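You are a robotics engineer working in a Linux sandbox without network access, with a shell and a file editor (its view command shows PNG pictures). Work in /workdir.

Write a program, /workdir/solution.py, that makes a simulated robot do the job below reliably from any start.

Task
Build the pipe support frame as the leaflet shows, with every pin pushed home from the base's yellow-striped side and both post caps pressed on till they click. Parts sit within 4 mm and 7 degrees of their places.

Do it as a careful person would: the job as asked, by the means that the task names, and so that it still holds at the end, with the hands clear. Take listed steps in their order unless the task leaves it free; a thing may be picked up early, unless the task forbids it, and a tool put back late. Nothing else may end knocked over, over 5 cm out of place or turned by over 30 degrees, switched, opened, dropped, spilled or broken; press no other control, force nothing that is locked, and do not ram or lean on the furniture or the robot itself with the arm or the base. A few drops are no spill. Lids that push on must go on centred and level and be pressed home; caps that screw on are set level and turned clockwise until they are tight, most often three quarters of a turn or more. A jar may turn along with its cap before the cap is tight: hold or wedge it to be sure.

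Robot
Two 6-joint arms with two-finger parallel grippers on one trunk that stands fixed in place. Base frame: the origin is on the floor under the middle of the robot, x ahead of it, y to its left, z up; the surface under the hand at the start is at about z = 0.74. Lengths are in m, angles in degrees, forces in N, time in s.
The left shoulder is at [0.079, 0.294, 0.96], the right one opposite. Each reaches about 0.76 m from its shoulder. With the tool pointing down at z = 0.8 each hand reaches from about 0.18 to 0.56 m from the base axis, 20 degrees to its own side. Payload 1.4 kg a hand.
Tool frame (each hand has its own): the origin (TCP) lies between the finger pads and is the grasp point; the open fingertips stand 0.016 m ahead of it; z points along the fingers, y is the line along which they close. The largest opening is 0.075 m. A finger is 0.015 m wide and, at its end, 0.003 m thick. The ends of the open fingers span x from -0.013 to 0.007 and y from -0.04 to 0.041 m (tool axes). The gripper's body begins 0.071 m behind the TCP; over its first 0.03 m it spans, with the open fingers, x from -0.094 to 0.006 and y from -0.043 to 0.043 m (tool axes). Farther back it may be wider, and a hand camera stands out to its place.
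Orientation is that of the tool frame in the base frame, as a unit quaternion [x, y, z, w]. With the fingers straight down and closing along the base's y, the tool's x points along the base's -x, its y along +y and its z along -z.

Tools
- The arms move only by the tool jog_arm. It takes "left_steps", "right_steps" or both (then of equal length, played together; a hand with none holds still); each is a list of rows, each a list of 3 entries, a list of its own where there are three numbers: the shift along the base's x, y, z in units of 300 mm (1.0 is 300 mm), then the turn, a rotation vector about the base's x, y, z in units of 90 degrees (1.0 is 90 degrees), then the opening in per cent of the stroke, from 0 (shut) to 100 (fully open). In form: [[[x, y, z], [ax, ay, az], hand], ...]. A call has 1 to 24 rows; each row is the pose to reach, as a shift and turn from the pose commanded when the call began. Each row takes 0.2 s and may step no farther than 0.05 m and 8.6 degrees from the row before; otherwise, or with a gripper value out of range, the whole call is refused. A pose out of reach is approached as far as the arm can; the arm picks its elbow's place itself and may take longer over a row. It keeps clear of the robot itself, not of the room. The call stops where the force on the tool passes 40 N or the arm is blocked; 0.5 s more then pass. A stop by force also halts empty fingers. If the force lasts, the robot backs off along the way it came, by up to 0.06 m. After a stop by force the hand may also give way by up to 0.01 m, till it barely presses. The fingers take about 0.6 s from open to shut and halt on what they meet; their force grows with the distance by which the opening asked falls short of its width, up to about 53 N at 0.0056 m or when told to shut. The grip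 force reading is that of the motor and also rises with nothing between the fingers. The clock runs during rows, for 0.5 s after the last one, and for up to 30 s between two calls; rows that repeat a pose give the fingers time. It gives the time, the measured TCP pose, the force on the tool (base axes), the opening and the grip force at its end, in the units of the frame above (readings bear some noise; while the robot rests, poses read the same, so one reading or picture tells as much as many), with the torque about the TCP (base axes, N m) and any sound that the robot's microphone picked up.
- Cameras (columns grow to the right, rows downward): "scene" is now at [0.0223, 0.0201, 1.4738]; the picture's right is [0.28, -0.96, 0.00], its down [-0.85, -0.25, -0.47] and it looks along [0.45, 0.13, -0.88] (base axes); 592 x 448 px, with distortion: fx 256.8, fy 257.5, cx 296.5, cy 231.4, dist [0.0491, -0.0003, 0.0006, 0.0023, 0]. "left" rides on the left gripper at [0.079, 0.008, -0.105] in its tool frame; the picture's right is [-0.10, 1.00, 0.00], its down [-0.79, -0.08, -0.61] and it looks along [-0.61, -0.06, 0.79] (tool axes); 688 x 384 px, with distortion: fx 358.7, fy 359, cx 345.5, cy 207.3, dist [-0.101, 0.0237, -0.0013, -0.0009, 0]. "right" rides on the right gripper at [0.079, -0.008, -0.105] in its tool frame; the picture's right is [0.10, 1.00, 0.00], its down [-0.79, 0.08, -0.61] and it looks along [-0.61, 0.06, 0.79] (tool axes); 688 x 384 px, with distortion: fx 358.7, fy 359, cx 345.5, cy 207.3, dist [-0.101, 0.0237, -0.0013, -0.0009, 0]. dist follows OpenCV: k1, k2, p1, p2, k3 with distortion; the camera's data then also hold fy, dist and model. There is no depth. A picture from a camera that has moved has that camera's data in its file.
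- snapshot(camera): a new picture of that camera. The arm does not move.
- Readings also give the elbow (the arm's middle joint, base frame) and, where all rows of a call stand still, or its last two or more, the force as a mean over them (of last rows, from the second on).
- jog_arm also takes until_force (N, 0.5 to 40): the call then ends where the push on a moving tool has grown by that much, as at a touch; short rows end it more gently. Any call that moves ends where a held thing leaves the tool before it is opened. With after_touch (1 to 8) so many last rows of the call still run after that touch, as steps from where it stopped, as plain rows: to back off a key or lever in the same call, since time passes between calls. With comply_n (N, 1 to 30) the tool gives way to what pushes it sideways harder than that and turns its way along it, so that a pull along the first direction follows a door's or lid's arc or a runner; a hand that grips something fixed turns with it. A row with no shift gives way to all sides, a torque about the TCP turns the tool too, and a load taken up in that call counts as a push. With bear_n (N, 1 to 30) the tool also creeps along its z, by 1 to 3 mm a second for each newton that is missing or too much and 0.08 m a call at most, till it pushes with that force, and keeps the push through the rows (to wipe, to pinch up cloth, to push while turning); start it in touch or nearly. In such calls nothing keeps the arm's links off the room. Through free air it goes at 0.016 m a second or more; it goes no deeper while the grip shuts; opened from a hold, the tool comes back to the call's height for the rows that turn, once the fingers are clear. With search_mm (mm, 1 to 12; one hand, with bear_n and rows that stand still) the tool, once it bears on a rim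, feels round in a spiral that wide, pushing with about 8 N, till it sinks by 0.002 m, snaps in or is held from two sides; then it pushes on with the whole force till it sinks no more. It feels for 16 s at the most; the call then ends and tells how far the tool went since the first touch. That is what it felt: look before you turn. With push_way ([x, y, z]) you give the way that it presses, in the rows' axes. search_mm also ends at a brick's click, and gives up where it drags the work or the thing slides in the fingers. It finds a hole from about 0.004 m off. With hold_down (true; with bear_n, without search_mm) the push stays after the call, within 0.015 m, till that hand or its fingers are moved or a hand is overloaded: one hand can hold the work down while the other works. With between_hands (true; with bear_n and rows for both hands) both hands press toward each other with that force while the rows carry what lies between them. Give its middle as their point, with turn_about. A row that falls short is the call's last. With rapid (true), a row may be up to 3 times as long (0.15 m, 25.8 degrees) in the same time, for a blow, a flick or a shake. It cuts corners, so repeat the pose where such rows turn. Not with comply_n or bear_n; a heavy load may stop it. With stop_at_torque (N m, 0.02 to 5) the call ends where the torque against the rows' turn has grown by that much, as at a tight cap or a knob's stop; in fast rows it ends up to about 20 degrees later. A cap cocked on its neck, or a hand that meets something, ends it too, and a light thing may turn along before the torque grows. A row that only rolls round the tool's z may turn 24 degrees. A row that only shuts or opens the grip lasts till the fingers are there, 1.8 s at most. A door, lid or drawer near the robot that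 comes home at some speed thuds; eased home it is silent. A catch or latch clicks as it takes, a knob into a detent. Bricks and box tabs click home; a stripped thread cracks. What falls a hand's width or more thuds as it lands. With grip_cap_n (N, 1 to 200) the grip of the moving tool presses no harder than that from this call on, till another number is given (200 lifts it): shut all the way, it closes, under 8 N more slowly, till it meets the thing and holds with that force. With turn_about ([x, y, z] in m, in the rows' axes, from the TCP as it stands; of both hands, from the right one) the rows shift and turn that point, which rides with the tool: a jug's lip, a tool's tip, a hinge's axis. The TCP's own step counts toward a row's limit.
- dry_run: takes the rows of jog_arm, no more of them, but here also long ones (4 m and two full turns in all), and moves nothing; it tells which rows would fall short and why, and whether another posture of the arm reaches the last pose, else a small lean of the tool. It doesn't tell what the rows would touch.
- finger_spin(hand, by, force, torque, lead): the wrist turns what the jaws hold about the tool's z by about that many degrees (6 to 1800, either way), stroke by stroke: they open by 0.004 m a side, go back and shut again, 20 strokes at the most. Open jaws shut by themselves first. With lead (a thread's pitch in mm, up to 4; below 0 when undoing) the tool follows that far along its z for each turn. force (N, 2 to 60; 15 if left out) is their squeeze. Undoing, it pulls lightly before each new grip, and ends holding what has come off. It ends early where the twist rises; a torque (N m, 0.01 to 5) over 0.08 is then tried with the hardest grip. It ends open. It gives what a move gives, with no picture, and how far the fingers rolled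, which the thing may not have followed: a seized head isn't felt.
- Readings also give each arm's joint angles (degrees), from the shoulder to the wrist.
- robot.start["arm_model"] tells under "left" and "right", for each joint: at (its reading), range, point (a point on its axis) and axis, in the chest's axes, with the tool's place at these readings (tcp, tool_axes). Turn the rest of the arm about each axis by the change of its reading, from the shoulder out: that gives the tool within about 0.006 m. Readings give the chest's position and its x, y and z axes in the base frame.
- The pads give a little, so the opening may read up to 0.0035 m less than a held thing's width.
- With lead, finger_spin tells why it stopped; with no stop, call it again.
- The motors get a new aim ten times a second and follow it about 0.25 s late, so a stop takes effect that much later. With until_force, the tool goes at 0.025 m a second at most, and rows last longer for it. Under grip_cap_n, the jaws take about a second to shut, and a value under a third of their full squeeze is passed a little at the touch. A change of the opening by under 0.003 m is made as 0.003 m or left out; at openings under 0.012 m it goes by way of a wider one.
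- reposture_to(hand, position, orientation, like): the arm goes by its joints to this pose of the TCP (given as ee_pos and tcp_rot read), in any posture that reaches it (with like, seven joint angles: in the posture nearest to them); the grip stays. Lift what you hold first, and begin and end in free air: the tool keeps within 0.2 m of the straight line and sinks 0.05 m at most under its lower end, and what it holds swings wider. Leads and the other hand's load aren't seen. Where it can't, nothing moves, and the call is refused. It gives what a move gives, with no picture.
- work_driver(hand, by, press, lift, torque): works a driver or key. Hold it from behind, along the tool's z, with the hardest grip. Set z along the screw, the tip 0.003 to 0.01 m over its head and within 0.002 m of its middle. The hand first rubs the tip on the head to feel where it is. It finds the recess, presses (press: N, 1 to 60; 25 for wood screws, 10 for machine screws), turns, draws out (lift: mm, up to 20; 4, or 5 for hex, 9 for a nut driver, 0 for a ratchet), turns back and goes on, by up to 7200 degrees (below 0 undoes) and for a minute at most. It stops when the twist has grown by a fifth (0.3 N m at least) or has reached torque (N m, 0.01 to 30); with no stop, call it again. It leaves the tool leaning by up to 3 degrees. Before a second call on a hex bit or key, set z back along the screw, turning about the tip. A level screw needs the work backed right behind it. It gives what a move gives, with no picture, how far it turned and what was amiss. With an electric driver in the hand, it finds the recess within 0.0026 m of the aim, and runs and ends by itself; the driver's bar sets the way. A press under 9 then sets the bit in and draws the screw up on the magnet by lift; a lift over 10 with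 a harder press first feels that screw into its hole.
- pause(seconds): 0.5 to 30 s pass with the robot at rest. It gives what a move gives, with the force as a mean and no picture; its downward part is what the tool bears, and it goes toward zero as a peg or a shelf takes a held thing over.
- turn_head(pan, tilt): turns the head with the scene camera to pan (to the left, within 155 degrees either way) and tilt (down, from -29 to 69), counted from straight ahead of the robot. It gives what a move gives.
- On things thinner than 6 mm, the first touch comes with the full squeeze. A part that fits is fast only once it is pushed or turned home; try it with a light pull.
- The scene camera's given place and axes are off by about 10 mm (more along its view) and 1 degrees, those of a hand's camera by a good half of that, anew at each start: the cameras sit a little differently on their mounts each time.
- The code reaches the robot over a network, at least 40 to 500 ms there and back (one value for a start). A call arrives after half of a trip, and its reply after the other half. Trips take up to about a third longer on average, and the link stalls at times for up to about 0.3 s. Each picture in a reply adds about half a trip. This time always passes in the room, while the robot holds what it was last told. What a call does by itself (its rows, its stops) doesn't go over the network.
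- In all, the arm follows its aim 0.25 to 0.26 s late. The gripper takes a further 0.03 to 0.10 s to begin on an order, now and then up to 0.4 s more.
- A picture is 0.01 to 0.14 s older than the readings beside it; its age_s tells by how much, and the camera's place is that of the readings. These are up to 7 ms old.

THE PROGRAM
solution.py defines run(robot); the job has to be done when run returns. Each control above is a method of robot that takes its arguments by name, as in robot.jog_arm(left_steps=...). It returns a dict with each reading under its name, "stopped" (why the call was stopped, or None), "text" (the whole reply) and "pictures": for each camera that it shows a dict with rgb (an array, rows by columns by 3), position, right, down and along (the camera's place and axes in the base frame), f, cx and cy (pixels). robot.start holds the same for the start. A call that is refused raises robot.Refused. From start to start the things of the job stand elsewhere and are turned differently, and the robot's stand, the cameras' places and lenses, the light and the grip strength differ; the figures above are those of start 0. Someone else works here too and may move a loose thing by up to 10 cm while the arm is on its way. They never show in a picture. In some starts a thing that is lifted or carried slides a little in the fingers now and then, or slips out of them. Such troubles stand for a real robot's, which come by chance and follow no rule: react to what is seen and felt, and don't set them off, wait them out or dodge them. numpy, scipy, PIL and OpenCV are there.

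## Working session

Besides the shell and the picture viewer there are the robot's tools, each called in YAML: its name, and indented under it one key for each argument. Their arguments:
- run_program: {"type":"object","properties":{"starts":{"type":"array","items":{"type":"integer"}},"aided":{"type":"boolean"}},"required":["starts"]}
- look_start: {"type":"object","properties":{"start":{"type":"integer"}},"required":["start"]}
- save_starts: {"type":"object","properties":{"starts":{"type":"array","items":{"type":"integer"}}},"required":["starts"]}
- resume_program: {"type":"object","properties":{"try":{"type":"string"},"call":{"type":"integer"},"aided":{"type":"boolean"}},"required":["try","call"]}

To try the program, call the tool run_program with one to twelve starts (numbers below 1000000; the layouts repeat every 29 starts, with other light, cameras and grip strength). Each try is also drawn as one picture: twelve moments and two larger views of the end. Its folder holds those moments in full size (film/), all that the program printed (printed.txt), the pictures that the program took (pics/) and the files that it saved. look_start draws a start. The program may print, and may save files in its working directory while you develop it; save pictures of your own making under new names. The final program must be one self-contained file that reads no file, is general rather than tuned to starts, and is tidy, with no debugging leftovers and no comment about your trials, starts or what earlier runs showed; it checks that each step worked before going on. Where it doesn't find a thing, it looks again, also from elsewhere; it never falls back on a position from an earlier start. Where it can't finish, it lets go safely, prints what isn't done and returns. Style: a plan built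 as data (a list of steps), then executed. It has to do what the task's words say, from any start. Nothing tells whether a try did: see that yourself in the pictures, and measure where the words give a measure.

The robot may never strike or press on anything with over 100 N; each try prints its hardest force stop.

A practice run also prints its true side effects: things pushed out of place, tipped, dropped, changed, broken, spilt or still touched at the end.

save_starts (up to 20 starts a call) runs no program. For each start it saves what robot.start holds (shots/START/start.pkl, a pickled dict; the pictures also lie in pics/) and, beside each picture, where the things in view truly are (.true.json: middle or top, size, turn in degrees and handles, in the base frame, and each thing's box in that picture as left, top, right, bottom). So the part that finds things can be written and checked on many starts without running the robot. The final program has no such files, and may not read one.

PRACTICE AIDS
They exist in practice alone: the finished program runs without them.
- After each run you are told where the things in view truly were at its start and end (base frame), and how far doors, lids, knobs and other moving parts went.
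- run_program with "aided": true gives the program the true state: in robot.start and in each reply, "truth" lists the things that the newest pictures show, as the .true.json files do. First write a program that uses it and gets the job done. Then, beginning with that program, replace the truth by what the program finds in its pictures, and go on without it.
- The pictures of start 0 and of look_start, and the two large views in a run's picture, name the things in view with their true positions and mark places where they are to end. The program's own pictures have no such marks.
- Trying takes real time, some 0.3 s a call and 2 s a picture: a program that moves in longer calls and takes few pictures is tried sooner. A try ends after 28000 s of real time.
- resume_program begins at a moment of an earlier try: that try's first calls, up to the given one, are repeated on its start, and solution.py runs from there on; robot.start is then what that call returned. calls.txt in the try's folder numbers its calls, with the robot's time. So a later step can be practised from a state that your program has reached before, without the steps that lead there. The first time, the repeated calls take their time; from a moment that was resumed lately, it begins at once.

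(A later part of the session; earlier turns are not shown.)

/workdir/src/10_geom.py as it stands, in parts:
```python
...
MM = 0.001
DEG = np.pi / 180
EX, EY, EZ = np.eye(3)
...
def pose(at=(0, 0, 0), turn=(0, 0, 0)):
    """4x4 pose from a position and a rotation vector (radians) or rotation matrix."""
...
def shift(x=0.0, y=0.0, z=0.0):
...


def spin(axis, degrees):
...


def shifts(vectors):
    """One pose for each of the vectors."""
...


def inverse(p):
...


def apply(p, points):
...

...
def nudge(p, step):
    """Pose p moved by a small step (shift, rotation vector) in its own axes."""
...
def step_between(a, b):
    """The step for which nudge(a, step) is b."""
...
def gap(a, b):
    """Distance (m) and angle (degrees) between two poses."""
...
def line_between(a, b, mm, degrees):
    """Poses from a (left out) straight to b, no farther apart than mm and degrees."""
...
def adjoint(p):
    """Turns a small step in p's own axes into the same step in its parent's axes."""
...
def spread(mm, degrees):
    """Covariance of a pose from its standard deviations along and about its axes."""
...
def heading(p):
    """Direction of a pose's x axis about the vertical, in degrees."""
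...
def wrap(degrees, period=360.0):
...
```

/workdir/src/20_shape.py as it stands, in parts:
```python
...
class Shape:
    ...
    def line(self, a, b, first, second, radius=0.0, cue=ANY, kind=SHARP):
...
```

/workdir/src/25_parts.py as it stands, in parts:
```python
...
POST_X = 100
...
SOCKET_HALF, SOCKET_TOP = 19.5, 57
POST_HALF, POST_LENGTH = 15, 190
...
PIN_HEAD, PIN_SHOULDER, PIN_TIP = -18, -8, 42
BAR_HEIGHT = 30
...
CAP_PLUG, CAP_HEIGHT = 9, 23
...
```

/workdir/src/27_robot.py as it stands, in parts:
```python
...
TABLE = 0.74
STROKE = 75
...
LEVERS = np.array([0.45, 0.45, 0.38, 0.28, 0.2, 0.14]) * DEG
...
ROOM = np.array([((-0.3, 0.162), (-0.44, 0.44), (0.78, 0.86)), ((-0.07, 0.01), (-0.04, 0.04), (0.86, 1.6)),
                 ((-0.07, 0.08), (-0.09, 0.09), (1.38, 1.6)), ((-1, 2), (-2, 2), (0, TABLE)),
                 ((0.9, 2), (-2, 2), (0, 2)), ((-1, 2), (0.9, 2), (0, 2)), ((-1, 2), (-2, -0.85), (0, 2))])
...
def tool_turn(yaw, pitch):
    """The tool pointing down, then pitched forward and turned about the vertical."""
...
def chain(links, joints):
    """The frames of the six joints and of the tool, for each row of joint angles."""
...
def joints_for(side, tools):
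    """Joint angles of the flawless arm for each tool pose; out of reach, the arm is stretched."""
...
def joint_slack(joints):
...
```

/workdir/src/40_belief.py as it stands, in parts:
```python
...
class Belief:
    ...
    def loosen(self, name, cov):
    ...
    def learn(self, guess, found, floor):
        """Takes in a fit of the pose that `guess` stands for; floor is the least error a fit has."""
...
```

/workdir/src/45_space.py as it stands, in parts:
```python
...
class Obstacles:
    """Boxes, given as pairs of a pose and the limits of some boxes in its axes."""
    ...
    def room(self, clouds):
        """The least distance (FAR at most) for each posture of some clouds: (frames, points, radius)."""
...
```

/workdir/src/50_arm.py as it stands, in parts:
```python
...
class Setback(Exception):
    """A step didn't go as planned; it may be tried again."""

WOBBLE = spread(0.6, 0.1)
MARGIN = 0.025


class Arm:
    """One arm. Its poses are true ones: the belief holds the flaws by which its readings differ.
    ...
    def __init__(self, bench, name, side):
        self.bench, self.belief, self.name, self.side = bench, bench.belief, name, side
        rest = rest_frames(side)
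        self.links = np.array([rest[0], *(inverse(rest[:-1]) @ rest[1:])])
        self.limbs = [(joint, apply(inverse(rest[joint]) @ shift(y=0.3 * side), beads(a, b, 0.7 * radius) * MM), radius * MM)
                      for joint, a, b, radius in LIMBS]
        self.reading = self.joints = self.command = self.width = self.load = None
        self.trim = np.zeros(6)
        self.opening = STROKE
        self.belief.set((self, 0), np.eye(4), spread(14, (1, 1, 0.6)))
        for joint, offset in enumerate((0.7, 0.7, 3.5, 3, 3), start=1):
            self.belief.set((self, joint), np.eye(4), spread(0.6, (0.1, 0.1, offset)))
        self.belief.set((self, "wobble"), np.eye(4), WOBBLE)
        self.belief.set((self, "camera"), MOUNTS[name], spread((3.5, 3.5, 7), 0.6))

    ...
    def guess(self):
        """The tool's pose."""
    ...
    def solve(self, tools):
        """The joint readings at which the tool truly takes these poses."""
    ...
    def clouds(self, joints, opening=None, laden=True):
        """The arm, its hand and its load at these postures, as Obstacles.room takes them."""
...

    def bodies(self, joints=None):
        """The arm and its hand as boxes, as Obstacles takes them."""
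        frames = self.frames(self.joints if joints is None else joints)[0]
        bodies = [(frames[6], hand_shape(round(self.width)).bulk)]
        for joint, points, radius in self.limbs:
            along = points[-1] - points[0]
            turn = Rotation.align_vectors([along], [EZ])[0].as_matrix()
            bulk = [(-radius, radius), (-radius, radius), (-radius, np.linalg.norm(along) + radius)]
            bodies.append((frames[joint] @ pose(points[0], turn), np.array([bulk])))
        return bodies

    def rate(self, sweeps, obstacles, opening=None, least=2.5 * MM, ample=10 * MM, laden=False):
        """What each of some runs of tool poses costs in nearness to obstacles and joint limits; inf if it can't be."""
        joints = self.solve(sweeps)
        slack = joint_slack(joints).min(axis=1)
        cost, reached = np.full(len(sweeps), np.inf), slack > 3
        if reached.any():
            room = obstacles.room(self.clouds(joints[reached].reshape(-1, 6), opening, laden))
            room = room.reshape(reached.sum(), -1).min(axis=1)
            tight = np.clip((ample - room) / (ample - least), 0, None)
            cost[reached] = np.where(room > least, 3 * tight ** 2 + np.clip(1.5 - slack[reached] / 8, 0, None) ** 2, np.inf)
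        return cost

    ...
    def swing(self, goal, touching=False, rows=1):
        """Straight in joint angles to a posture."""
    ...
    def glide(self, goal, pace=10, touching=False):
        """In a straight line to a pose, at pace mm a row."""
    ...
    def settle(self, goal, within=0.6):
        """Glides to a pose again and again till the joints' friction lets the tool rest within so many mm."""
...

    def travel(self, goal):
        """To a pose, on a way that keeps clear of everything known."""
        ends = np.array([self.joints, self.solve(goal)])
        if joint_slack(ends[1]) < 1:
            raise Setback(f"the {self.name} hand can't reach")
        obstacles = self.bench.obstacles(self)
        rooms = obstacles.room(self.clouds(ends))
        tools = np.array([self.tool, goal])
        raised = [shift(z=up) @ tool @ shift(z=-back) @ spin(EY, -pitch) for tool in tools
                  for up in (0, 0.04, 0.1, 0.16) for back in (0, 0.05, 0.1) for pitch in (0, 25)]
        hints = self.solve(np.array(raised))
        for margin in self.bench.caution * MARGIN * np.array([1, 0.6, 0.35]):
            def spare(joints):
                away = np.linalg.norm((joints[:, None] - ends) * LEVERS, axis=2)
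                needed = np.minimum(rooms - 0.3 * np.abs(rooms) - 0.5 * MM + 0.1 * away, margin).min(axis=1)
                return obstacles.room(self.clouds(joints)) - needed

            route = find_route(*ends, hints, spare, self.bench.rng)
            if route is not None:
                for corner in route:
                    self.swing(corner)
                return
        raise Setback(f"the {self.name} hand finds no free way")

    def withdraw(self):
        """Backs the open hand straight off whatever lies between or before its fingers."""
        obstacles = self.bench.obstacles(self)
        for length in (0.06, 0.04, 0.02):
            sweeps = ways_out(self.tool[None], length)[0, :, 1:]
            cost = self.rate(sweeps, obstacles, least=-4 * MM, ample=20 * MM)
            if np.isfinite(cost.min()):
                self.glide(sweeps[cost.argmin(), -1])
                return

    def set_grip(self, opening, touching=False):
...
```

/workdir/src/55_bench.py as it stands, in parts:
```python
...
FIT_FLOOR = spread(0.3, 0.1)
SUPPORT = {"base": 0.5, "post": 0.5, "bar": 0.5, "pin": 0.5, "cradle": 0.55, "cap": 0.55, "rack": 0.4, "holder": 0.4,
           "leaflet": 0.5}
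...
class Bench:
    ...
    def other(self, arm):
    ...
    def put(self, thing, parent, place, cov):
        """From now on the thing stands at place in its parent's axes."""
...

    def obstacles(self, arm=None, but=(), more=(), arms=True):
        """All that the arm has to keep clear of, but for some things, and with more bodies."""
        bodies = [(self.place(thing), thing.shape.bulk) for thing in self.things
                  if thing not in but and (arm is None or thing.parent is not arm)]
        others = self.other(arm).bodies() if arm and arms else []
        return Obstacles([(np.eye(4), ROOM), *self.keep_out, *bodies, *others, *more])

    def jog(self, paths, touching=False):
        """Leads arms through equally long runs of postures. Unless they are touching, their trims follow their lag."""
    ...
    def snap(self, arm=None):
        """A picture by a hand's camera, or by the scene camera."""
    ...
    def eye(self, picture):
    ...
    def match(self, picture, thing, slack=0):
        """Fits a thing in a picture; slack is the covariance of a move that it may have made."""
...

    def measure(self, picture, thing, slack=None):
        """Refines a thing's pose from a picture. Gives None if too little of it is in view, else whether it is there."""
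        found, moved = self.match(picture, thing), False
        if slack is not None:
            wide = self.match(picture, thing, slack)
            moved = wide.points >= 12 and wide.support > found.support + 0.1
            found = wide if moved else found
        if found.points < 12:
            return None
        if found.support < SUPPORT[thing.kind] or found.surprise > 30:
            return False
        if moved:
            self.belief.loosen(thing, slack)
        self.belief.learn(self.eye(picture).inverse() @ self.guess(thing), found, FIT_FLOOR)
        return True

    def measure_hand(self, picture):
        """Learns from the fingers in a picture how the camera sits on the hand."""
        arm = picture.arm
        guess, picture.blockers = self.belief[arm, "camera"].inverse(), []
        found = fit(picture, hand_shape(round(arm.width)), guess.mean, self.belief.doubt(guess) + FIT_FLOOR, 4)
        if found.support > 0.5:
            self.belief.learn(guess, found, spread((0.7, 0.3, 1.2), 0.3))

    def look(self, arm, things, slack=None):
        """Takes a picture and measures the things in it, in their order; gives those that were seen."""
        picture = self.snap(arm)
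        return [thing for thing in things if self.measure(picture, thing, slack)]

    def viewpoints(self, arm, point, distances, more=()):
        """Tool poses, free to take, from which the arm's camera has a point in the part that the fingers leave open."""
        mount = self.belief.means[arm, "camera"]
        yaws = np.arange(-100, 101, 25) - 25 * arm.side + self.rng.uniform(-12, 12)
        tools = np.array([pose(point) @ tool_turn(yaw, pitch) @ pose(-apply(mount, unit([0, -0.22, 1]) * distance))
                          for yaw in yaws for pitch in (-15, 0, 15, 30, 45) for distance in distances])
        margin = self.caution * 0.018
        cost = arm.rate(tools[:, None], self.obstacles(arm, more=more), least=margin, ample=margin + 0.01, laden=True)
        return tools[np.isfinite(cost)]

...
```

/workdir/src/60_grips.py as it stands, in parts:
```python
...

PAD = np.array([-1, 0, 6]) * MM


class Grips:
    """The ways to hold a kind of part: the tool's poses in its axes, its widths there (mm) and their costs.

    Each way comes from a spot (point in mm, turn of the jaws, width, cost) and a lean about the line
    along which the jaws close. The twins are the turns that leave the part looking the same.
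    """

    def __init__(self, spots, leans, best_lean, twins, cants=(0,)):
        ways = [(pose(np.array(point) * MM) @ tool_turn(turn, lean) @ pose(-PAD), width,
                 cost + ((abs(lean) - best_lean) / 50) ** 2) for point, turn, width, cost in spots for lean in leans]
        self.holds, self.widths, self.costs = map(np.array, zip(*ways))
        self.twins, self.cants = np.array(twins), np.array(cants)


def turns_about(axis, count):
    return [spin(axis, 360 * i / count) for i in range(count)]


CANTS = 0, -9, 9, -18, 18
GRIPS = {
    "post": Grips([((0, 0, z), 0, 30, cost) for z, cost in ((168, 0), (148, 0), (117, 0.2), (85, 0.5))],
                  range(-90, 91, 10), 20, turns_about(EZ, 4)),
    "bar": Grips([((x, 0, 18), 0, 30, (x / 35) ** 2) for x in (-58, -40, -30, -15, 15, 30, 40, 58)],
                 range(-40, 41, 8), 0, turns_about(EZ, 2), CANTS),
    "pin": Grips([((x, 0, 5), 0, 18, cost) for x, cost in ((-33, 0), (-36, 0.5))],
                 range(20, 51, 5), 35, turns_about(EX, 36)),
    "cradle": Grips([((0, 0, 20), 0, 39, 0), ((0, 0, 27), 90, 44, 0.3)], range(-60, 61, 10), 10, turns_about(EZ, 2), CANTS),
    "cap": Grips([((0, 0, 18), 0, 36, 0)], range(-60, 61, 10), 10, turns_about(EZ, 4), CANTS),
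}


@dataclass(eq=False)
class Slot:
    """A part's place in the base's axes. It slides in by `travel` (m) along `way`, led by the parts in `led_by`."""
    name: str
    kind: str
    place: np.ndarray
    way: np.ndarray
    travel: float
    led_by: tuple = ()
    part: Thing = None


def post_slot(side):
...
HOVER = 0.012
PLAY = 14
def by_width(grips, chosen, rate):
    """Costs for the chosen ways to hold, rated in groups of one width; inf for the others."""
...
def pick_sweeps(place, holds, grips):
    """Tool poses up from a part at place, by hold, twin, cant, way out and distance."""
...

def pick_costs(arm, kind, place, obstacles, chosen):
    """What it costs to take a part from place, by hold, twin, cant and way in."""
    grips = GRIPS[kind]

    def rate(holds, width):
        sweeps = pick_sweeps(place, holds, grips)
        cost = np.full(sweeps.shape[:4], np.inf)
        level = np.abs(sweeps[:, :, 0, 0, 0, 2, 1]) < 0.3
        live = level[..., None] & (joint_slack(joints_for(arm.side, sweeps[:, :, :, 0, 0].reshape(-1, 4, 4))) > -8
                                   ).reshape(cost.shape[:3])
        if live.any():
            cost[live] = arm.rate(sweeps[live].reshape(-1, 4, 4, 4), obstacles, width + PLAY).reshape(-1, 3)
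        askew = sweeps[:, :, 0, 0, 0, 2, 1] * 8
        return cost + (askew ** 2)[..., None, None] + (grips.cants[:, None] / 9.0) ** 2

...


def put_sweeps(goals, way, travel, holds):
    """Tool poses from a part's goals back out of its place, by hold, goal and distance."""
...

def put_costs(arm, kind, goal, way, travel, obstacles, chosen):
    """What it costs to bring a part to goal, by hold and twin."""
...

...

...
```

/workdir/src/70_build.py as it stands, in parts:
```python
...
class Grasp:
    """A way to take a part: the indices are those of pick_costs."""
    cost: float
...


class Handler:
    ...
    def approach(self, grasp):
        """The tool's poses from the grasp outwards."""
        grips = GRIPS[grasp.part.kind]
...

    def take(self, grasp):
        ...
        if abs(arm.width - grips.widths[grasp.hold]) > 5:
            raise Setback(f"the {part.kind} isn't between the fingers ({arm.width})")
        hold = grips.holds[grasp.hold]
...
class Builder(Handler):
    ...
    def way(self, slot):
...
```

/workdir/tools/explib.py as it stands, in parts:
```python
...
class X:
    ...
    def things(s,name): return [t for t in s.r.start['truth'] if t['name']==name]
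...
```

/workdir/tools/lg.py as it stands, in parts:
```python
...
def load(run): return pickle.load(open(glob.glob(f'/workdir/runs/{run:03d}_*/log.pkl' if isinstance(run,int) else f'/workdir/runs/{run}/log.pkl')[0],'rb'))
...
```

```bash
cd /workdir && export OMP_NUM_THREADS=1 OPENBLAS_NUM_THREADS=1 && cp src/70_build.py tools/old_70_build.txt && python - <<'E'
p='src/50_arm.py'; s=open(p).read()
s=s.replace('''WOBBLE = spread(0.6, 0.1)
MARGIN = 0.025
''','''WOBBLE = spread(0.6, 0.1)
MARGIN = 0.025
HELD_UP = 4 * MM
FORBIDDEN = Obstacles([(np.eye(4), ROOM[:1] + [-0.014, 0.014])])
''')
s=s.replace('self.reading = self.joints = self.command = self.width = self.load = None','self.reading = self.joints = self.command = self.width = self.load = self.retreat = None')
s=s.replace('''    def bodies(self, joints=None):''','''    def room(self, obstacles, joints, opening=None, laden=True):
        """The free room round the arm at these postures. Its controller keeps the camera off the stand, as read."""
        joint, points, radius = self.limbs[-1]
        as_read = FORBIDDEN.room([(chain(self.links, joints)[:, joint], points, radius)])
        return np.minimum(obstacles.room(self.clouds(joints, opening, laden)), np.where(as_read > 0, 5 * as_read + 3 * MM, as_read))

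    def bodies(self, joints=None):''')
s=s.replace('room = obstacles.room(self.clouds(joints[reached].reshape(-1, 6), opening, laden))','room = self.room(obstacles, joints[reached].reshape(-1, 6), opening, laden)')
s=s.replace('rooms = obstacles.room(self.clouds(ends))','rooms = self.room(obstacles, ends)')
s=s.replace('return obstacles.room(self.clouds(joints)) - needed','return self.room(obstacles, joints) - needed')
s=s.replace('''        joints = self.solve(sweeps)
        slack = joint_slack(joints).min(axis=1)
''','''        joints = joints_for(self.side, sweeps.reshape(-1, 4, 4)).reshape(*sweeps.shape[:2], 6)
        likely = joint_slack(joints).min(axis=1) > -12
        if likely.any():
            joints[likely] = self.solve(sweeps[likely])
        slack = joint_slack(joints).min(axis=1)
''')
s=s.replace('''                    self.swing(corner)
                return''','''                    self.swing(corner)
                    if np.linalg.norm((self.joints - corner) * LEVERS) > 0.015:
                        raise Setback(f"the {self.name} hand stops short")
                return''')
s=s.replace('''        """Backs the open hand straight off whatever lies between or before its fingers."""''','''        """Backs the hand straight off whatever lies between or before its fingers."""''')
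s=s.replace('cost = self.rate(sweeps, obstacles, least=-4 * MM, ample=20 * MM)','cost = self.rate(sweeps, obstacles, least=-4 * MM, ample=20 * MM, laden=True)')
s=s.replace('''    def travel(self, goal):''','''    def short_of(self, goal, way, points):
        """How far the hindmost of some points (tool axes) lies short of its place with the tool at goal."""
        return ((apply(goal, points) - apply(self.tool, points)) @ way).max()

    def run_up(self, goal, way, short):
        """Comes along `way` in small steps till it is short of goal by so much, and tries again till it is dead on line."""
        for _ in range(3):
            for back in (7, 4.5, 2, 0):
                mark = pose(-way * (short + back * MM)) @ goal
                self.glide(mark, 4)
            if np.linalg.norm(np.cross((mark - self.tool)[:3, 3], way)) < 0.6 * MM:
                break

    def probe(self, goal, way, marks, points):
        """Goes along `way` through marks (m short of goal) till something holds it up; gives how far short it stays."""
        for mark in marks:
            self.glide(pose(-way * mark) @ goal, 4, touching=True)
            short = self.short_of(goal, way, points)
            if short - mark > HELD_UP:
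                self.glide(pose(-way * (short - 1.5 * MM)) @ goal, 4, touching=True)
                break
        return short

    def travel(self, goal):''')
open(p,'w').write(s)

p='src/55_bench.py'; s=open(p).read()
i=s.index('    def measure(self, picture'); j=s.index('    def measure_hand')
s=s[:i]+'''    def measure(self, picture, thing):
        """Refines a thing's pose from a picture. Gives None if too little of it is in view, else whether it is there."""
        found = self.match(picture, thing)
        if found.points < 12:
            return None
        if found.support < SUPPORT[thing.kind] or found.surprise > 30:
            return False
        self.belief.learn(self.eye(picture).inverse() @ self.guess(thing), found, FIT_FLOOR)
        return True

    def follow(self, pictures, thing, slack):
        """Looks whether a thing has made a move of covariance slack, and if so takes that over. Gives whether it has."""
        means, start = self.belief.means, self.belief.means[thing]
        options = [start @ inverse(self.place(thing)) @ self.eye(picture).mean @ self.match(picture, thing, slack).place
                   for picture in pictures]
        scores = []
        for option in (start, *options):
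            means[thing] = option
            fits = [self.match(picture, thing, slack / 100) for picture in pictures]
            scores.append(np.mean([found.support * found.points / (found.points + 10) for found in fits]))
        best = int(np.argmax(scores[1:]))
        moved = scores[1 + best] > max(scores[0] + 0.08, SUPPORT[thing.kind] - 0.05)
        means[thing] = options[best] if moved else start
        if moved:
            self.belief.loosen(thing, slack / 10)
        return moved

'''+s[j:]
i=s.index('    def look(self'); j=s.index('    def viewpoints')
s=s[:i]+'''    def look(self, arm, thing, slack, landmarks=()):
        """Takes a picture and measures a thing that may have moved by slack; gives whether it was seen."""
        picture = self.snap(arm)
        for landmark in landmarks:
            self.measure(picture, landmark)
        self.follow([picture], thing, slack)
        return bool(self.measure(picture, thing))

'''+s[j:]
s=s.replace('''    def obstacles(self, arm=None''','''    def lose(self, thing):
        """Forgets a thing that is no longer where it was."""
        self.put(thing, None, np.eye(4), spread(0, 0))
        self.things.remove(thing)

    def bodies(self, things):
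        return [(self.place(thing), thing.shape.bulk) for thing in things]

    def obstacles(self, arm=None''')
s=s.replace('''        bodies = [(self.place(thing), thing.shape.bulk) for thing in self.things
                  if thing not in but and (arm is None or thing.parent is not arm)]''','''        bodies = self.bodies(thing for thing in self.things if thing not in but and (not arm or thing.parent is not arm))''')
open(p,'w').write(s)

p='src/60_grips.py'; s=open(p).read()
i=s.index('PAD = np.array'); j=s.index('@dataclass(eq=False)')
s=s[:i]+'''PAD = np.array([-1, 0, 6]) * MM
FINGERTIP = np.array([1, 0, 16]) * MM


class Grips:
    """The ways to hold or push a kind of part: the tool's poses in its axes, its widths there (mm) and their costs.

    Each way comes from a spot (point in mm, turn of the jaws, width, cost) and a lean about the line
    along which the jaws close. The twins are the turns that leave the part looking the same.
    """

    def __init__(self, spots, leans, best_lean, twins, cants=(0,), contact=PAD):
        ways = [(pose(np.array(point) * MM) @ tool_turn(turn, lean) @ pose(-contact), width,
                 cost + min(((abs(lean) - best_lean) / 50) ** 2, 2)) for point, turn, width, cost in spots for lean in leans]
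        self.holds, self.widths, self.costs = map(np.array, zip(*ways))
        self.twins, self.cants = np.array(twins), np.array(cants)
        self.every = np.ones(len(ways), bool)


def turns_about(axis, count):
    return [spin(axis, 360 * i / count) for i in range(count)]


CANTS = 0, -9, 9, -18, 18
ALL_ROUND = *range(-165, -60, 15), *range(-60, 61, 10), *range(75, 181, 15)
GRIPS = {
    "post": Grips([((0, 0, z), 0, 30, cost) for z, cost in ((168, 0), (148, 0), (117, 0.2), (85, 0.5))],
                  ALL_ROUND, 20, turns_about(EZ, 4), CANTS),
    "bar": Grips([((x, 0, 18), 0, 30, (x / 35) ** 2) for x in (-58, -40, -30, -15, 15, 30, 40, 58)],
                 range(-40, 41, 8), 0, turns_about(EZ, 2), CANTS),
    "pin": Grips([((-33, 0, 5), 0, 18, 0), ((-36, 0, 5), 0, 18, 0.5), ((-34, 0, 7.5), 0, 18, 1), ((-30, 0, 7.5), 180, 18, 1)],
                 (0, 10, *range(20, 51, 5)), 35, turns_about(EX, 36)),
    "cradle": Grips([((0, 0, 20), 0, 39, 0), ((0, 0, 27), 90, 44, 0.3)], ALL_ROUND, 10, turns_about(EZ, 2), CANTS),
    "cap": Grips([((0, 0, 18), 0, 36, 0)], ALL_ROUND, 10, turns_about(EZ, 4), CANTS),
}
PUSHES = {
    "post": Grips([((0, 0, POST_LENGTH), 0, 24, 0)], range(-20, 21, 10), 0, turns_about(EZ, 4), contact=FINGERTIP),
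    "bar": Grips([((x, 0, BAR_HEIGHT), 0, 12, abs(x) / 10) for x in (-30, -15, 15, 30)], range(-30, 31, 10), 0,
                 turns_about(EZ, 2), contact=FINGERTIP),
    "pin": Grips([((-PIN_TIP - 2, 0, 0), 0, 0, 0)], range(30, 76, 5), 55, turns_about(EX, 36), contact=FINGERTIP),
    "cradle": Grips([((0, 0, 22), 0, 0, 0)], range(-30, 31, 10), 0, turns_about(EZ, 4), contact=FINGERTIP),
    "cap": Grips([((0, 0, CAP_HEIGHT), 0, 0, 0)], range(-20, 21, 5), 0, turns_about(EZ, 24), contact=FINGERTIP),
}
# How each kind can lie on the table; the first is the one from which it is built in.
RESTS = {
    "post": [np.eye(4), shift(-0.095, 0, 0.015) @ spin(EY, 90)],
    "bar": [np.eye(4), shift(0, 0.015, 0.02) @ spin(EX, 90)],
    "pin": [shift(z=0.0069) @ spin(EY, 5.6)],
    "cradle": [np.eye(4), shift(z=0.03) @ spin(EX, 180), shift(0, 0.015, 0.0195) @ spin(EX, 90),
               shift(-0.015, 0, 0.022) @ spin(EY, 90)],
    "cap": [np.eye(4), shift(z=0.023) @ spin(EX, 180), shift(-0.012, 0, 0.018) @ spin(EY, 90)],
}


'''+s[j:]
s=s.replace('''    part: Thing = None
''','''    part: Thing = None
    done: bool = False
''')
s=s.replace('''def pick_costs(arm, kind, place, obstacles, chosen):
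    """What it costs to take a part from place, by hold, twin, cant and way in."""
    grips = GRIPS[kind]

''','''def pick_costs(arm, grips, place, obstacles, chosen):
    """What it costs to take a part from place, by hold, twin, cant and way in."""
''')
s=s.replace('''        level = np.abs(sweeps[:, :, 0, 0, 0, 2, 1]) < 0.3
        live = level[..., None] & (joint_slack(joints_for(arm.side, sweeps[:, :, :, 0, 0].reshape(-1, 4, 4))) > -8
                                   ).reshape(cost.shape[:3])
''','''        jaws = sweeps[:, :, 0, 0, 0, 2, :3]
        live = (np.abs(jaws[..., 1]) < (0.3 if len(grips.twins) > 4 else 0.72)) & (jaws[..., 2] < 0.1)
''')
s=s.replace('''obstacles, width + PLAY).reshape(-1, 3)
        askew = sweeps[:, :, 0, 0, 0, 2, 1] * 8
        return cost + (askew ** 2)[..., None, None] + (grips.cants[:, None] / 9.0) ** 2''','''obstacles, width + PLAY).reshape(-1, *cost.shape[2:])
        return cost + (8 * jaws[..., 1, None, None]) ** 2 + (grips.cants[:, None] / 9.0) ** 2''')
i=s.index('def put_costs')
s=s[:i]+'''def put_costs(arm, grips, goals, way, travel, obstacles, chosen):
    """What it costs to bring a part to each of some goals, by hold and goal."""
    def rate(holds, width):
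        sweeps = put_sweeps(goals, way, travel, holds)
        return arm.rate(sweeps.reshape(-1, *sweeps.shape[2:]), obstacles, width + 8).reshape(sweeps.shape[:2])

    return by_width(grips, chosen, rate)
'''
open(p,'w').write(s)
E
rm src/70_build.py
cat > src/70_handle.py <<'E'


# ---------------------------------------------------------------- taking parts up and putting them down

ON_TABLE = spread((1, 1, 0.2), (0.05, 0.05, 1))
NUDGED = spread((25, 25, 0.3), (0.05, 0.05, 12))
GRIPPED = spread((1, 0.4, 1), (0.6, 1.2, 0.6))
SLID = spread((5, 0.5, 5), (1, 7, 1))


def in_axes(place, cov):
    """A covariance given in the axes of a pose's parent, at the pose's origin, turned into its own axes."""
    turn = adjoint(inverse(pose(turn=place[:3, :3])))
    return turn @ cov @ turn.T


@dataclass
class Grasp:
    """A way to take a part: the indices are those of pick_costs."""
    cost: float
    arm: Arm
    part: Thing
    hold: int
    twin: int
    cant: int
    way: int


class Handler:
    def __init__(self, bench):
        self.bench, self.belief = bench, bench.belief
        self.reserved = []

    def park(self, arm):
        goal = shift(0.16, 0.5 * arm.side, 1.0) @ tool_turn(60 * arm.side, 10)
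        if gap(arm.tool, goal)[0] > 0.03:
            arm.travel(goal)

    def picks(self, arm, part, place, chosen):
        """pick_costs for a part, were it to lie at place."""
        obstacles = self.bench.obstacles(arm, [part], [(place, part.shape.bulk)], arms=False)
        return pick_costs(arm, GRIPS[part.kind], place, obstacles, chosen)

    def choose(self, part, later, place=None):
        """The cheapest grasp of a part, given what each arm's holds cost later on, or None."""
        grasps = []
        for arm, costs in later.items():
            if np.isfinite(costs).any():
                total = self.picks(arm, part, self.bench.place(part) if place is None else place, np.isfinite(costs))
                total += (costs + GRIPS[part.kind].costs)[:, None, None, None]
                grasps.append(Grasp(total.min(), arm, part, *np.unravel_index(total.argmin(), total.shape)))
        return min((grasp for grasp in grasps if np.isfinite(grasp.cost)), key=lambda grasp: grasp.cost, default=None)

    def approach(self, grasp):
        """The tool's poses from the grasp outwards."""
        grips = GRIPS[grasp.part.kind]
        sweeps = pick_sweeps(self.bench.place(grasp.part), grips.holds[[grasp.hold]], grips)
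        return sweeps[0, grasp.twin, grasp.cant, grasp.way]

    def confirm(self, arm, part):
        """Measures a part that is about to be taken, and makes sure that it still lies as the grasp was planned."""
        before = self.bench.place(part)
        self.belief.loosen(part, in_axes(before, ON_TABLE))
        if not self.bench.look(arm, part, in_axes(before, NUDGED / (16 if part.kind == "pin" else 1))):
            raise Setback(f"a {part.kind} isn't where it was")
        distance, angle = gap(before, self.bench.place(part))
        if distance > 0.01 or angle > 8:
            raise Setback(f"a {part.kind} has moved")

    def take(self, grasp):
        """Grips a part and lifts it."""
        arm, part, grips = grasp.arm, grasp.part, GRIPS[grasp.part.kind]
        self.park(self.bench.other(arm))
        arm.opening = STROKE
        arm.travel(self.approach(grasp)[3])
        self.confirm(arm, part)
        arm.opening = grips.widths[grasp.hold] + PLAY
        arm.glide(self.approach(grasp)[3])
        arm.glide(self.approach(grasp)[2])
        self.bench.measure(self.bench.snap(arm), part)
        arm.glide(self.approach(grasp)[1])
        arm.settle(self.approach(grasp)[0], 0.8)
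        off = step_between(self.approach(grasp)[0] @ pose(PAD), arm.tool @ pose(PAD))
        if np.linalg.norm(off[:3]) > 4 * MM:
            raise Setback(f"something keeps the fingers off a {part.kind}")
        arm.set_grip(0, touching=True)
        if abs(arm.width - grips.widths[grasp.hold]) > 5:
            raise Setback(f"the {part.kind} isn't between the fingers")
        hold = nudge(grips.holds[grasp.hold] @ pose(PAD), off * [1, 0, 1, 0, 1, 0]) @ pose(-PAD)
        self.bench.put(part, arm, inverse(hold), spread(0, 0))
        self.loosen_load(arm, GRIPPED * (4 if grasp.cant else 1))
        arm.glide(shift(z=0.02) @ arm.tool, 5)
        arm.withdraw()
        self.check_load(arm, [self.bench.snap(arm)])

    def about_pads(self, arm, cov):
        """A covariance of the load's pose in the fingers, given in tool axes about the pads, in the load's axes."""
        to_load = adjoint(inverse(self.belief.means[arm.load]) @ pose(PAD))
        return to_load @ cov @ to_load.T

    def loosen_load(self, arm, cov):
        self.belief.loosen(arm.load, self.about_pads(arm, cov))

    def check_load(self, arm, pictures):
        """Measures how the load sits in the fingers, where it may have slid; gives whether it sits as it did."""
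        if arm.width < 8:
            raise Setback(f"the {arm.load.kind} has slipped out")
        self.loosen_load(arm, SLID / 400)
        slid = self.bench.follow(pictures, arm.load, self.about_pads(arm, SLID))
        return any([self.bench.measure(picture, arm.load) for picture in pictures]) and not slid

    def spots(self, part, rest):
        """Free places for a part to rest in, by spot and turn; the spots nearest to it come first."""
        here = self.bench.place(part)[:3, 3]
        grid = np.array([(x, y, TABLE) for x in np.arange(0.21, 0.6, 0.025) for y in np.arange(-0.6, 0.6, 0.025)])
        grid = grid[np.argsort(np.linalg.norm(grid - here, axis=1))]
        places = shifts(grid)[:, None] @ np.array(turns_about(EZ, 8)) @ rest
        others = self.bench.bodies(thing for thing in self.bench.things if thing is not part)
        obstacles = Obstacles([(shift(0.03, 0, -0.05), ROOM[:1]), *self.bench.keep_out, *others, *self.reserved])
        corners = np.vstack([list(itertools.product(*limits)) for limits in part.shape.bulk])
        flat = places.reshape(-1, 4, 4)
        free = self.bench.bare(corners @ np.swapaxes(flat[:, :3, :3], 1, 2) + flat[:, None, :3, 3]).all(axis=1)
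        free[free] = obstacles.room([(flat[free], part.shape.skin, 0)]) > 0.022
        found, free = [], free.reshape(places.shape[:2])
        for i in np.flatnonzero(free.any(axis=1)):
            if all(np.linalg.norm(grid[i] - grid[j]) > 0.055 or (free[i] & ~free[j]).any() for j in found):
                found.append(i)
        return [places[i][free[i]] for i in found]

    def set_down(self, arm, place):
        """Puts the load down on the table."""
        part = arm.load
        arm.travel(shift(z=HOVER + 0.008) @ place @ inverse(self.belief.means[part]))
        self.check_load(arm, [self.bench.snap(arm)])
        goal = place @ inverse(self.belief.means[part])
        arm.glide(shift(z=0.008) @ goal)
        arm.probe(goal, -EZ, np.arange(4, -16, -2.5) * MM, [PAD])
        arm.set_grip(arm.width + 12)
        self.bench.put(part, None, place, in_axes(place, 4 * ON_TABLE))
        arm.withdraw()
        arm.set_grip(STROKE)
        self.bench.look(arm, part, in_axes(place, NUDGED / 9))

    def move(self, part, rests, suits):
        """Moves a part to the nearest free place that suits(place); gives whether there is one that a hand can do."""
        grips, here = GRIPS[part.kind], self.bench.place(part)
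        picks = {arm: self.picks(arm, part, here, grips.every).min(axis=(1, 2, 3)) for arm in self.bench.arms}
        for rest, (arm, costs) in itertools.product(rests, sorted(picks.items(), key=lambda item: item[1].min())):
            usable = costs + grips.costs < (costs + grips.costs).min() + 5
            obstacles = self.bench.obstacles(arm, [part], arms=False)
            for places in self.spots(part, rest)[:40 if usable.any() else 0]:
                later = put_costs(arm, grips, places, -EZ, 0, obstacles, usable)
                totals = (later + (costs + grips.costs)[:, None]).min(axis=0)
                for i in np.argsort(totals)[:4]:
                    if np.isfinite(totals[i]) and suits(places[i]):
                        self.take(self.choose(part, {arm: later[:, i]}))
                        self.set_down(arm, places[i])
                        return True
        return False

    def unload(self, arm):
        """Puts down what the hand holds, in any way that it can rest."""
        part, hold = arm.load, inverse(self.belief.means[arm.load])
        obstacles = self.bench.obstacles(arm)
        for rest in RESTS[part.kind]:
            for places in self.spots(part, rest):
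                places = (places[:, None] @ GRIPS[part.kind].twins).reshape(-1, 4, 4)
                costs = arm.rate(put_sweeps(places, -EZ, 0, hold[None])[0], obstacles, arm.width + 10, least=0)
                if np.isfinite(costs.min()):
                    return self.set_down(arm, places[costs.argmin()])
        raise Setback(f"no place to put the {part.kind} down")
E
cat > src/75_base.py <<'E'


# ---------------------------------------------------------------- sliding the base into a good place

SOCKET_HOLDS = [(side, shift(side * POST_X * MM, 0, 0.046) @ tool_turn(turn, lean) @ pose(-PAD), ((lean - 10) / 40) ** 2)
                for side in (-1, 1) for turn in (0, 90, 180, 270) for lean in (-10, 10, 30, 45)]
SOCKET_OPENING = 2 * SOCKET_HALF + 20
FOOTPRINT = np.array([((-140, 140), (-55, 55), (0, 200))]) * MM
WORK_AREA = np.array([((-170, 170), (-120, 100), (0, 200))]) * MM


def flat_pose(x, y, yaw):
    return shift(x, y, TABLE) @ spin(EZ, yaw)


def flat_line(*corners):
    """Poses on the table through some corners (x, y, yaw), close together."""
    legs = [np.linspace(a, b, 2 + int(np.linalg.norm((b - a) / [0.012, 0.012, 6])))[1:]
            for a, b in zip(np.array(corners), np.array(corners[1:]))]
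    return np.array([flat_pose(*point) for point in np.vstack([corners[:1], *legs])])


def beads_of(arm, joints):
    """Balls that cover an arm and its hand at each posture: their middles and their radii."""
    frames = arm.frames(joints)
    hand = [(6, np.array([(x, y, z) for x in (-70, -15) for y in (-22, 22) for z in (-65,)] + [(-15, 0, -15)]) * MM, 0.036)]
    parts = [(joint, points[::2], radius) for joint, points, radius in arm.limbs] + hand
    middles = [points @ np.swapaxes(frames[:, joint, :3, :3], 1, 2) + frames[:, joint, None, :3, 3] for joint, points, _ in parts]
    return np.hstack(middles), np.hstack([[radius] * len(points) for _, points, radius in parts])


@dataclass
class Haul:
    """A stretch of the base's way, with each arm's hold in the base's axes."""
    path: np.ndarray
    holds: dict


class Mover:
    """Slides the heavy base over the table, one hand on each socket."""

    def __init__(self, handler, base):
        self.handler, self.bench, self.base = handler, handler.bench, base

    def movable(self):
        return [thing for thing in self.bench.things if thing.loose]

    def hauls(self, path):
        """Splits a way into the fewest stretches that the hands can do without a new grip, or gives None."""
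        obstacles = self.bench.obstacles(but=[self.base, *self.movable()])
        tools = path @ np.array([hold for _, hold, _ in SOCKET_HOLDS])[:, None]
        sweeps = np.stack([tools, shift(z=0.035) @ tools], axis=2).reshape(-1, 2, 4, 4)
        left, right = self.bench.arms
        costs = [arm.rate(sweeps, obstacles, SOCKET_OPENING, 0.012, 0.03).reshape(tools.shape[:2]) for arm in (left, right)]
        balls = [[beads_of(arm, arm.solve(run)) if np.isfinite(cost).any() else None for run, cost in zip(tools, rated)]
                 for arm, rated in zip((left, right), costs)]
        pairs = {}
        for (i, a), (j, b) in itertools.product(enumerate(SOCKET_HOLDS), repeat=2):
            cost = costs[0][i] + costs[1][j] + a[2] + b[2]
            live = np.isfinite(cost)
            if a[0] != b[0] and live.any():
                (here, near), (there, far) = balls[0][i], balls[1][j]
                apart = (np.linalg.norm(here[live, :, None] - there[live, None], axis=3) - near[:, None] - far).min(axis=(1, 2))
                cost[live] += np.where(apart > 0.025, np.clip(2 - apart / 0.03, 0, None), np.inf)
                pairs[i, j] = cost
        best = {0: (0, [])}
        for start in range(len(path) - 1):
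            for (i, j), cost in pairs.items() if start in best else ():
                worst = np.maximum.accumulate(cost[start:])
                for end in start + 1 + np.flatnonzero(np.isfinite(worst[1:])):
                    total = best[start][0] + 5 + worst[end - start]
                    if total < best.get(end, (np.inf,))[0]:
                        haul = Haul(path[start:end + 1], {left: SOCKET_HOLDS[i][1], right: SOCKET_HOLDS[j][1]})
                        best[end] = total, best[start][1] + [haul]
        return best.get(len(path) - 1, (np.inf, None))

    def in_the_way(self, bodies):
        obstacles = Obstacles(bodies)
        return [part for part in self.movable()
                if obstacles.room([(self.bench.place(part)[None], part.shape.skin, 0)])[0] < 0.012]

    def plan(self, goal):
        """The hauls that bring the base to goal (x, y, yaw), turning it on a free patch where need be."""
        place = self.bench.place(self.base)
        start = np.array([*place[:2, 3], heading(place)])
        fixed = Obstacles(self.bench.keep_out + self.bench.bodies(
            thing for thing in self.bench.things if thing is not self.base and not thing.loose))
        least = min(0.012, fixed.room([(place[None], self.base.shape.skin, 0)])[0] - 2 * MM)
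        turn, ways = wrap(goal[2] - start[2]), []
        for yaw in start[2] + np.array([turn, turn - 360 * np.sign(turn)][:1 + (abs(turn) > 120)]):
            end = (*goal[:2], yaw)
            ways.append(flat_line(start, end))
            for x, y in itertools.product((0.34, 0.37, 0.4, 0.43), goal[1] + np.array([-0.06, -0.03, 0, 0.03, 0.06])):
                ways.append(flat_line(start, (x, y, start[2]), (x, y, yaw), end))
        ways = [(len(path) / 8 + 2 * len(self.in_the_way([(step, FOOTPRINT) for step in path])), path) for path in ways
                if fixed.room([(path, self.base.shape.skin, 0)]).min() > least]
        plans = []
        for cost, path in sorted(ways, key=lambda way: way[0]):
            more, hauls = self.hauls(path)
            if hauls:
                plans.append((cost + more, hauls))
            if len(plans) == 3:
                break
        return min(plans, key=lambda plan: plan[0], default=(np.inf, None))

    def swept(self, hauls):
        """The boxes that the base and the hands pass through."""
        bodies = [(step, FOOTPRINT) for haul in hauls for step in haul.path]
        for haul in hauls:
            for arm, hold in haul.holds.items():
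                for joints in arm.solve(haul.path[::2] @ hold):
                    bodies += arm.bodies(joints)
        return bodies

    def felt(self, haul):
        """The base's pose on the table, (x, y, yaw), as the hands that hold it tell."""
        own = np.array([apply(hold, PAD) for hold in haul.holds.values()])
        pads = np.array([apply(arm.tool, PAD) for arm in haul.holds])
        yaw = (np.arctan2(*(pads[1] - pads[0])[1::-1]) - np.arctan2(*(own[1] - own[0])[1::-1])) / DEG
        return np.array([*pads.mean(axis=0)[:2], yaw])

    def lead(self, haul, path):
        self.bench.jog({arm: arm.solve(path @ hold) for arm, hold in haul.holds.items()}, touching=True)

    def haul(self, haul):
        """Grips both sockets, slides the base along a stretch, and lets go."""
        bench, base = self.bench, self.base
        for arm, hold in haul.holds.items():
            arm.opening = STROKE
            arm.travel(shift(z=0.035) @ bench.place(base) @ hold)
            self.belief_check(arm)
        for arm, hold in haul.holds.items():
            arm.opening = SOCKET_OPENING
            arm.retreat = shift(z=0.035) @ bench.place(base) @ hold
            arm.glide(arm.retreat)
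            arm.settle(bench.place(base) @ hold, 1.5)
        for arm in haul.holds:
            arm.set_grip(0, touching=True)
            if abs(arm.width - 2 * SOCKET_HALF) > 5:
                raise Setback("the fingers miss the base's socket")
        path = haul.path.copy()
        fade = np.linspace(1, 0, len(path))[:, None] * step_between(path[0], bench.place(base))
        path = np.array([nudge(step, off) for step, off in zip(path, fade)])
        try:
            self.lead(haul, np.array([step for a, b in zip(path, path[1:]) for step in line_between(a, b, 7, 3.1)]))
            aim = path[-1]
            for _ in range(4):
                miss = step_between(flat_pose(*self.felt(haul)), path[-1]) * [1, 1, 0, 0, 0, 1]
                if np.linalg.norm(miss[:3]) < 3 * MM and abs(miss[5]) < 1.5 * DEG:
                    break
                aim, before = nudge(aim, 0.8 * miss), aim
                self.lead(haul, line_between(before, aim, 4, 2))
        finally:
            place = flat_pose(*self.felt(haul))
            bench.put(base, None, place, spread((4, 4, 0.2), (0.05, 0.05, 2)))
            self.lead(haul, np.array([place] * 3))
            for arm in haul.holds:
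                arm.set_grip(SOCKET_OPENING)
                arm.glide(shift(z=0.035) @ arm.tool)
                arm.retreat = None
        for arm in haul.holds:
            arm.set_grip(STROKE)
            bench.look(arm, base, NUDGED / 9)

    def belief_check(self, arm):
        before = self.bench.place(self.base)
        if not self.bench.look(arm, self.base, NUDGED / 4) or gap(before, self.bench.place(self.base))[0] > 0.02:
            raise Setback("the base isn't where it was")
E
```

```text
(no output)
```

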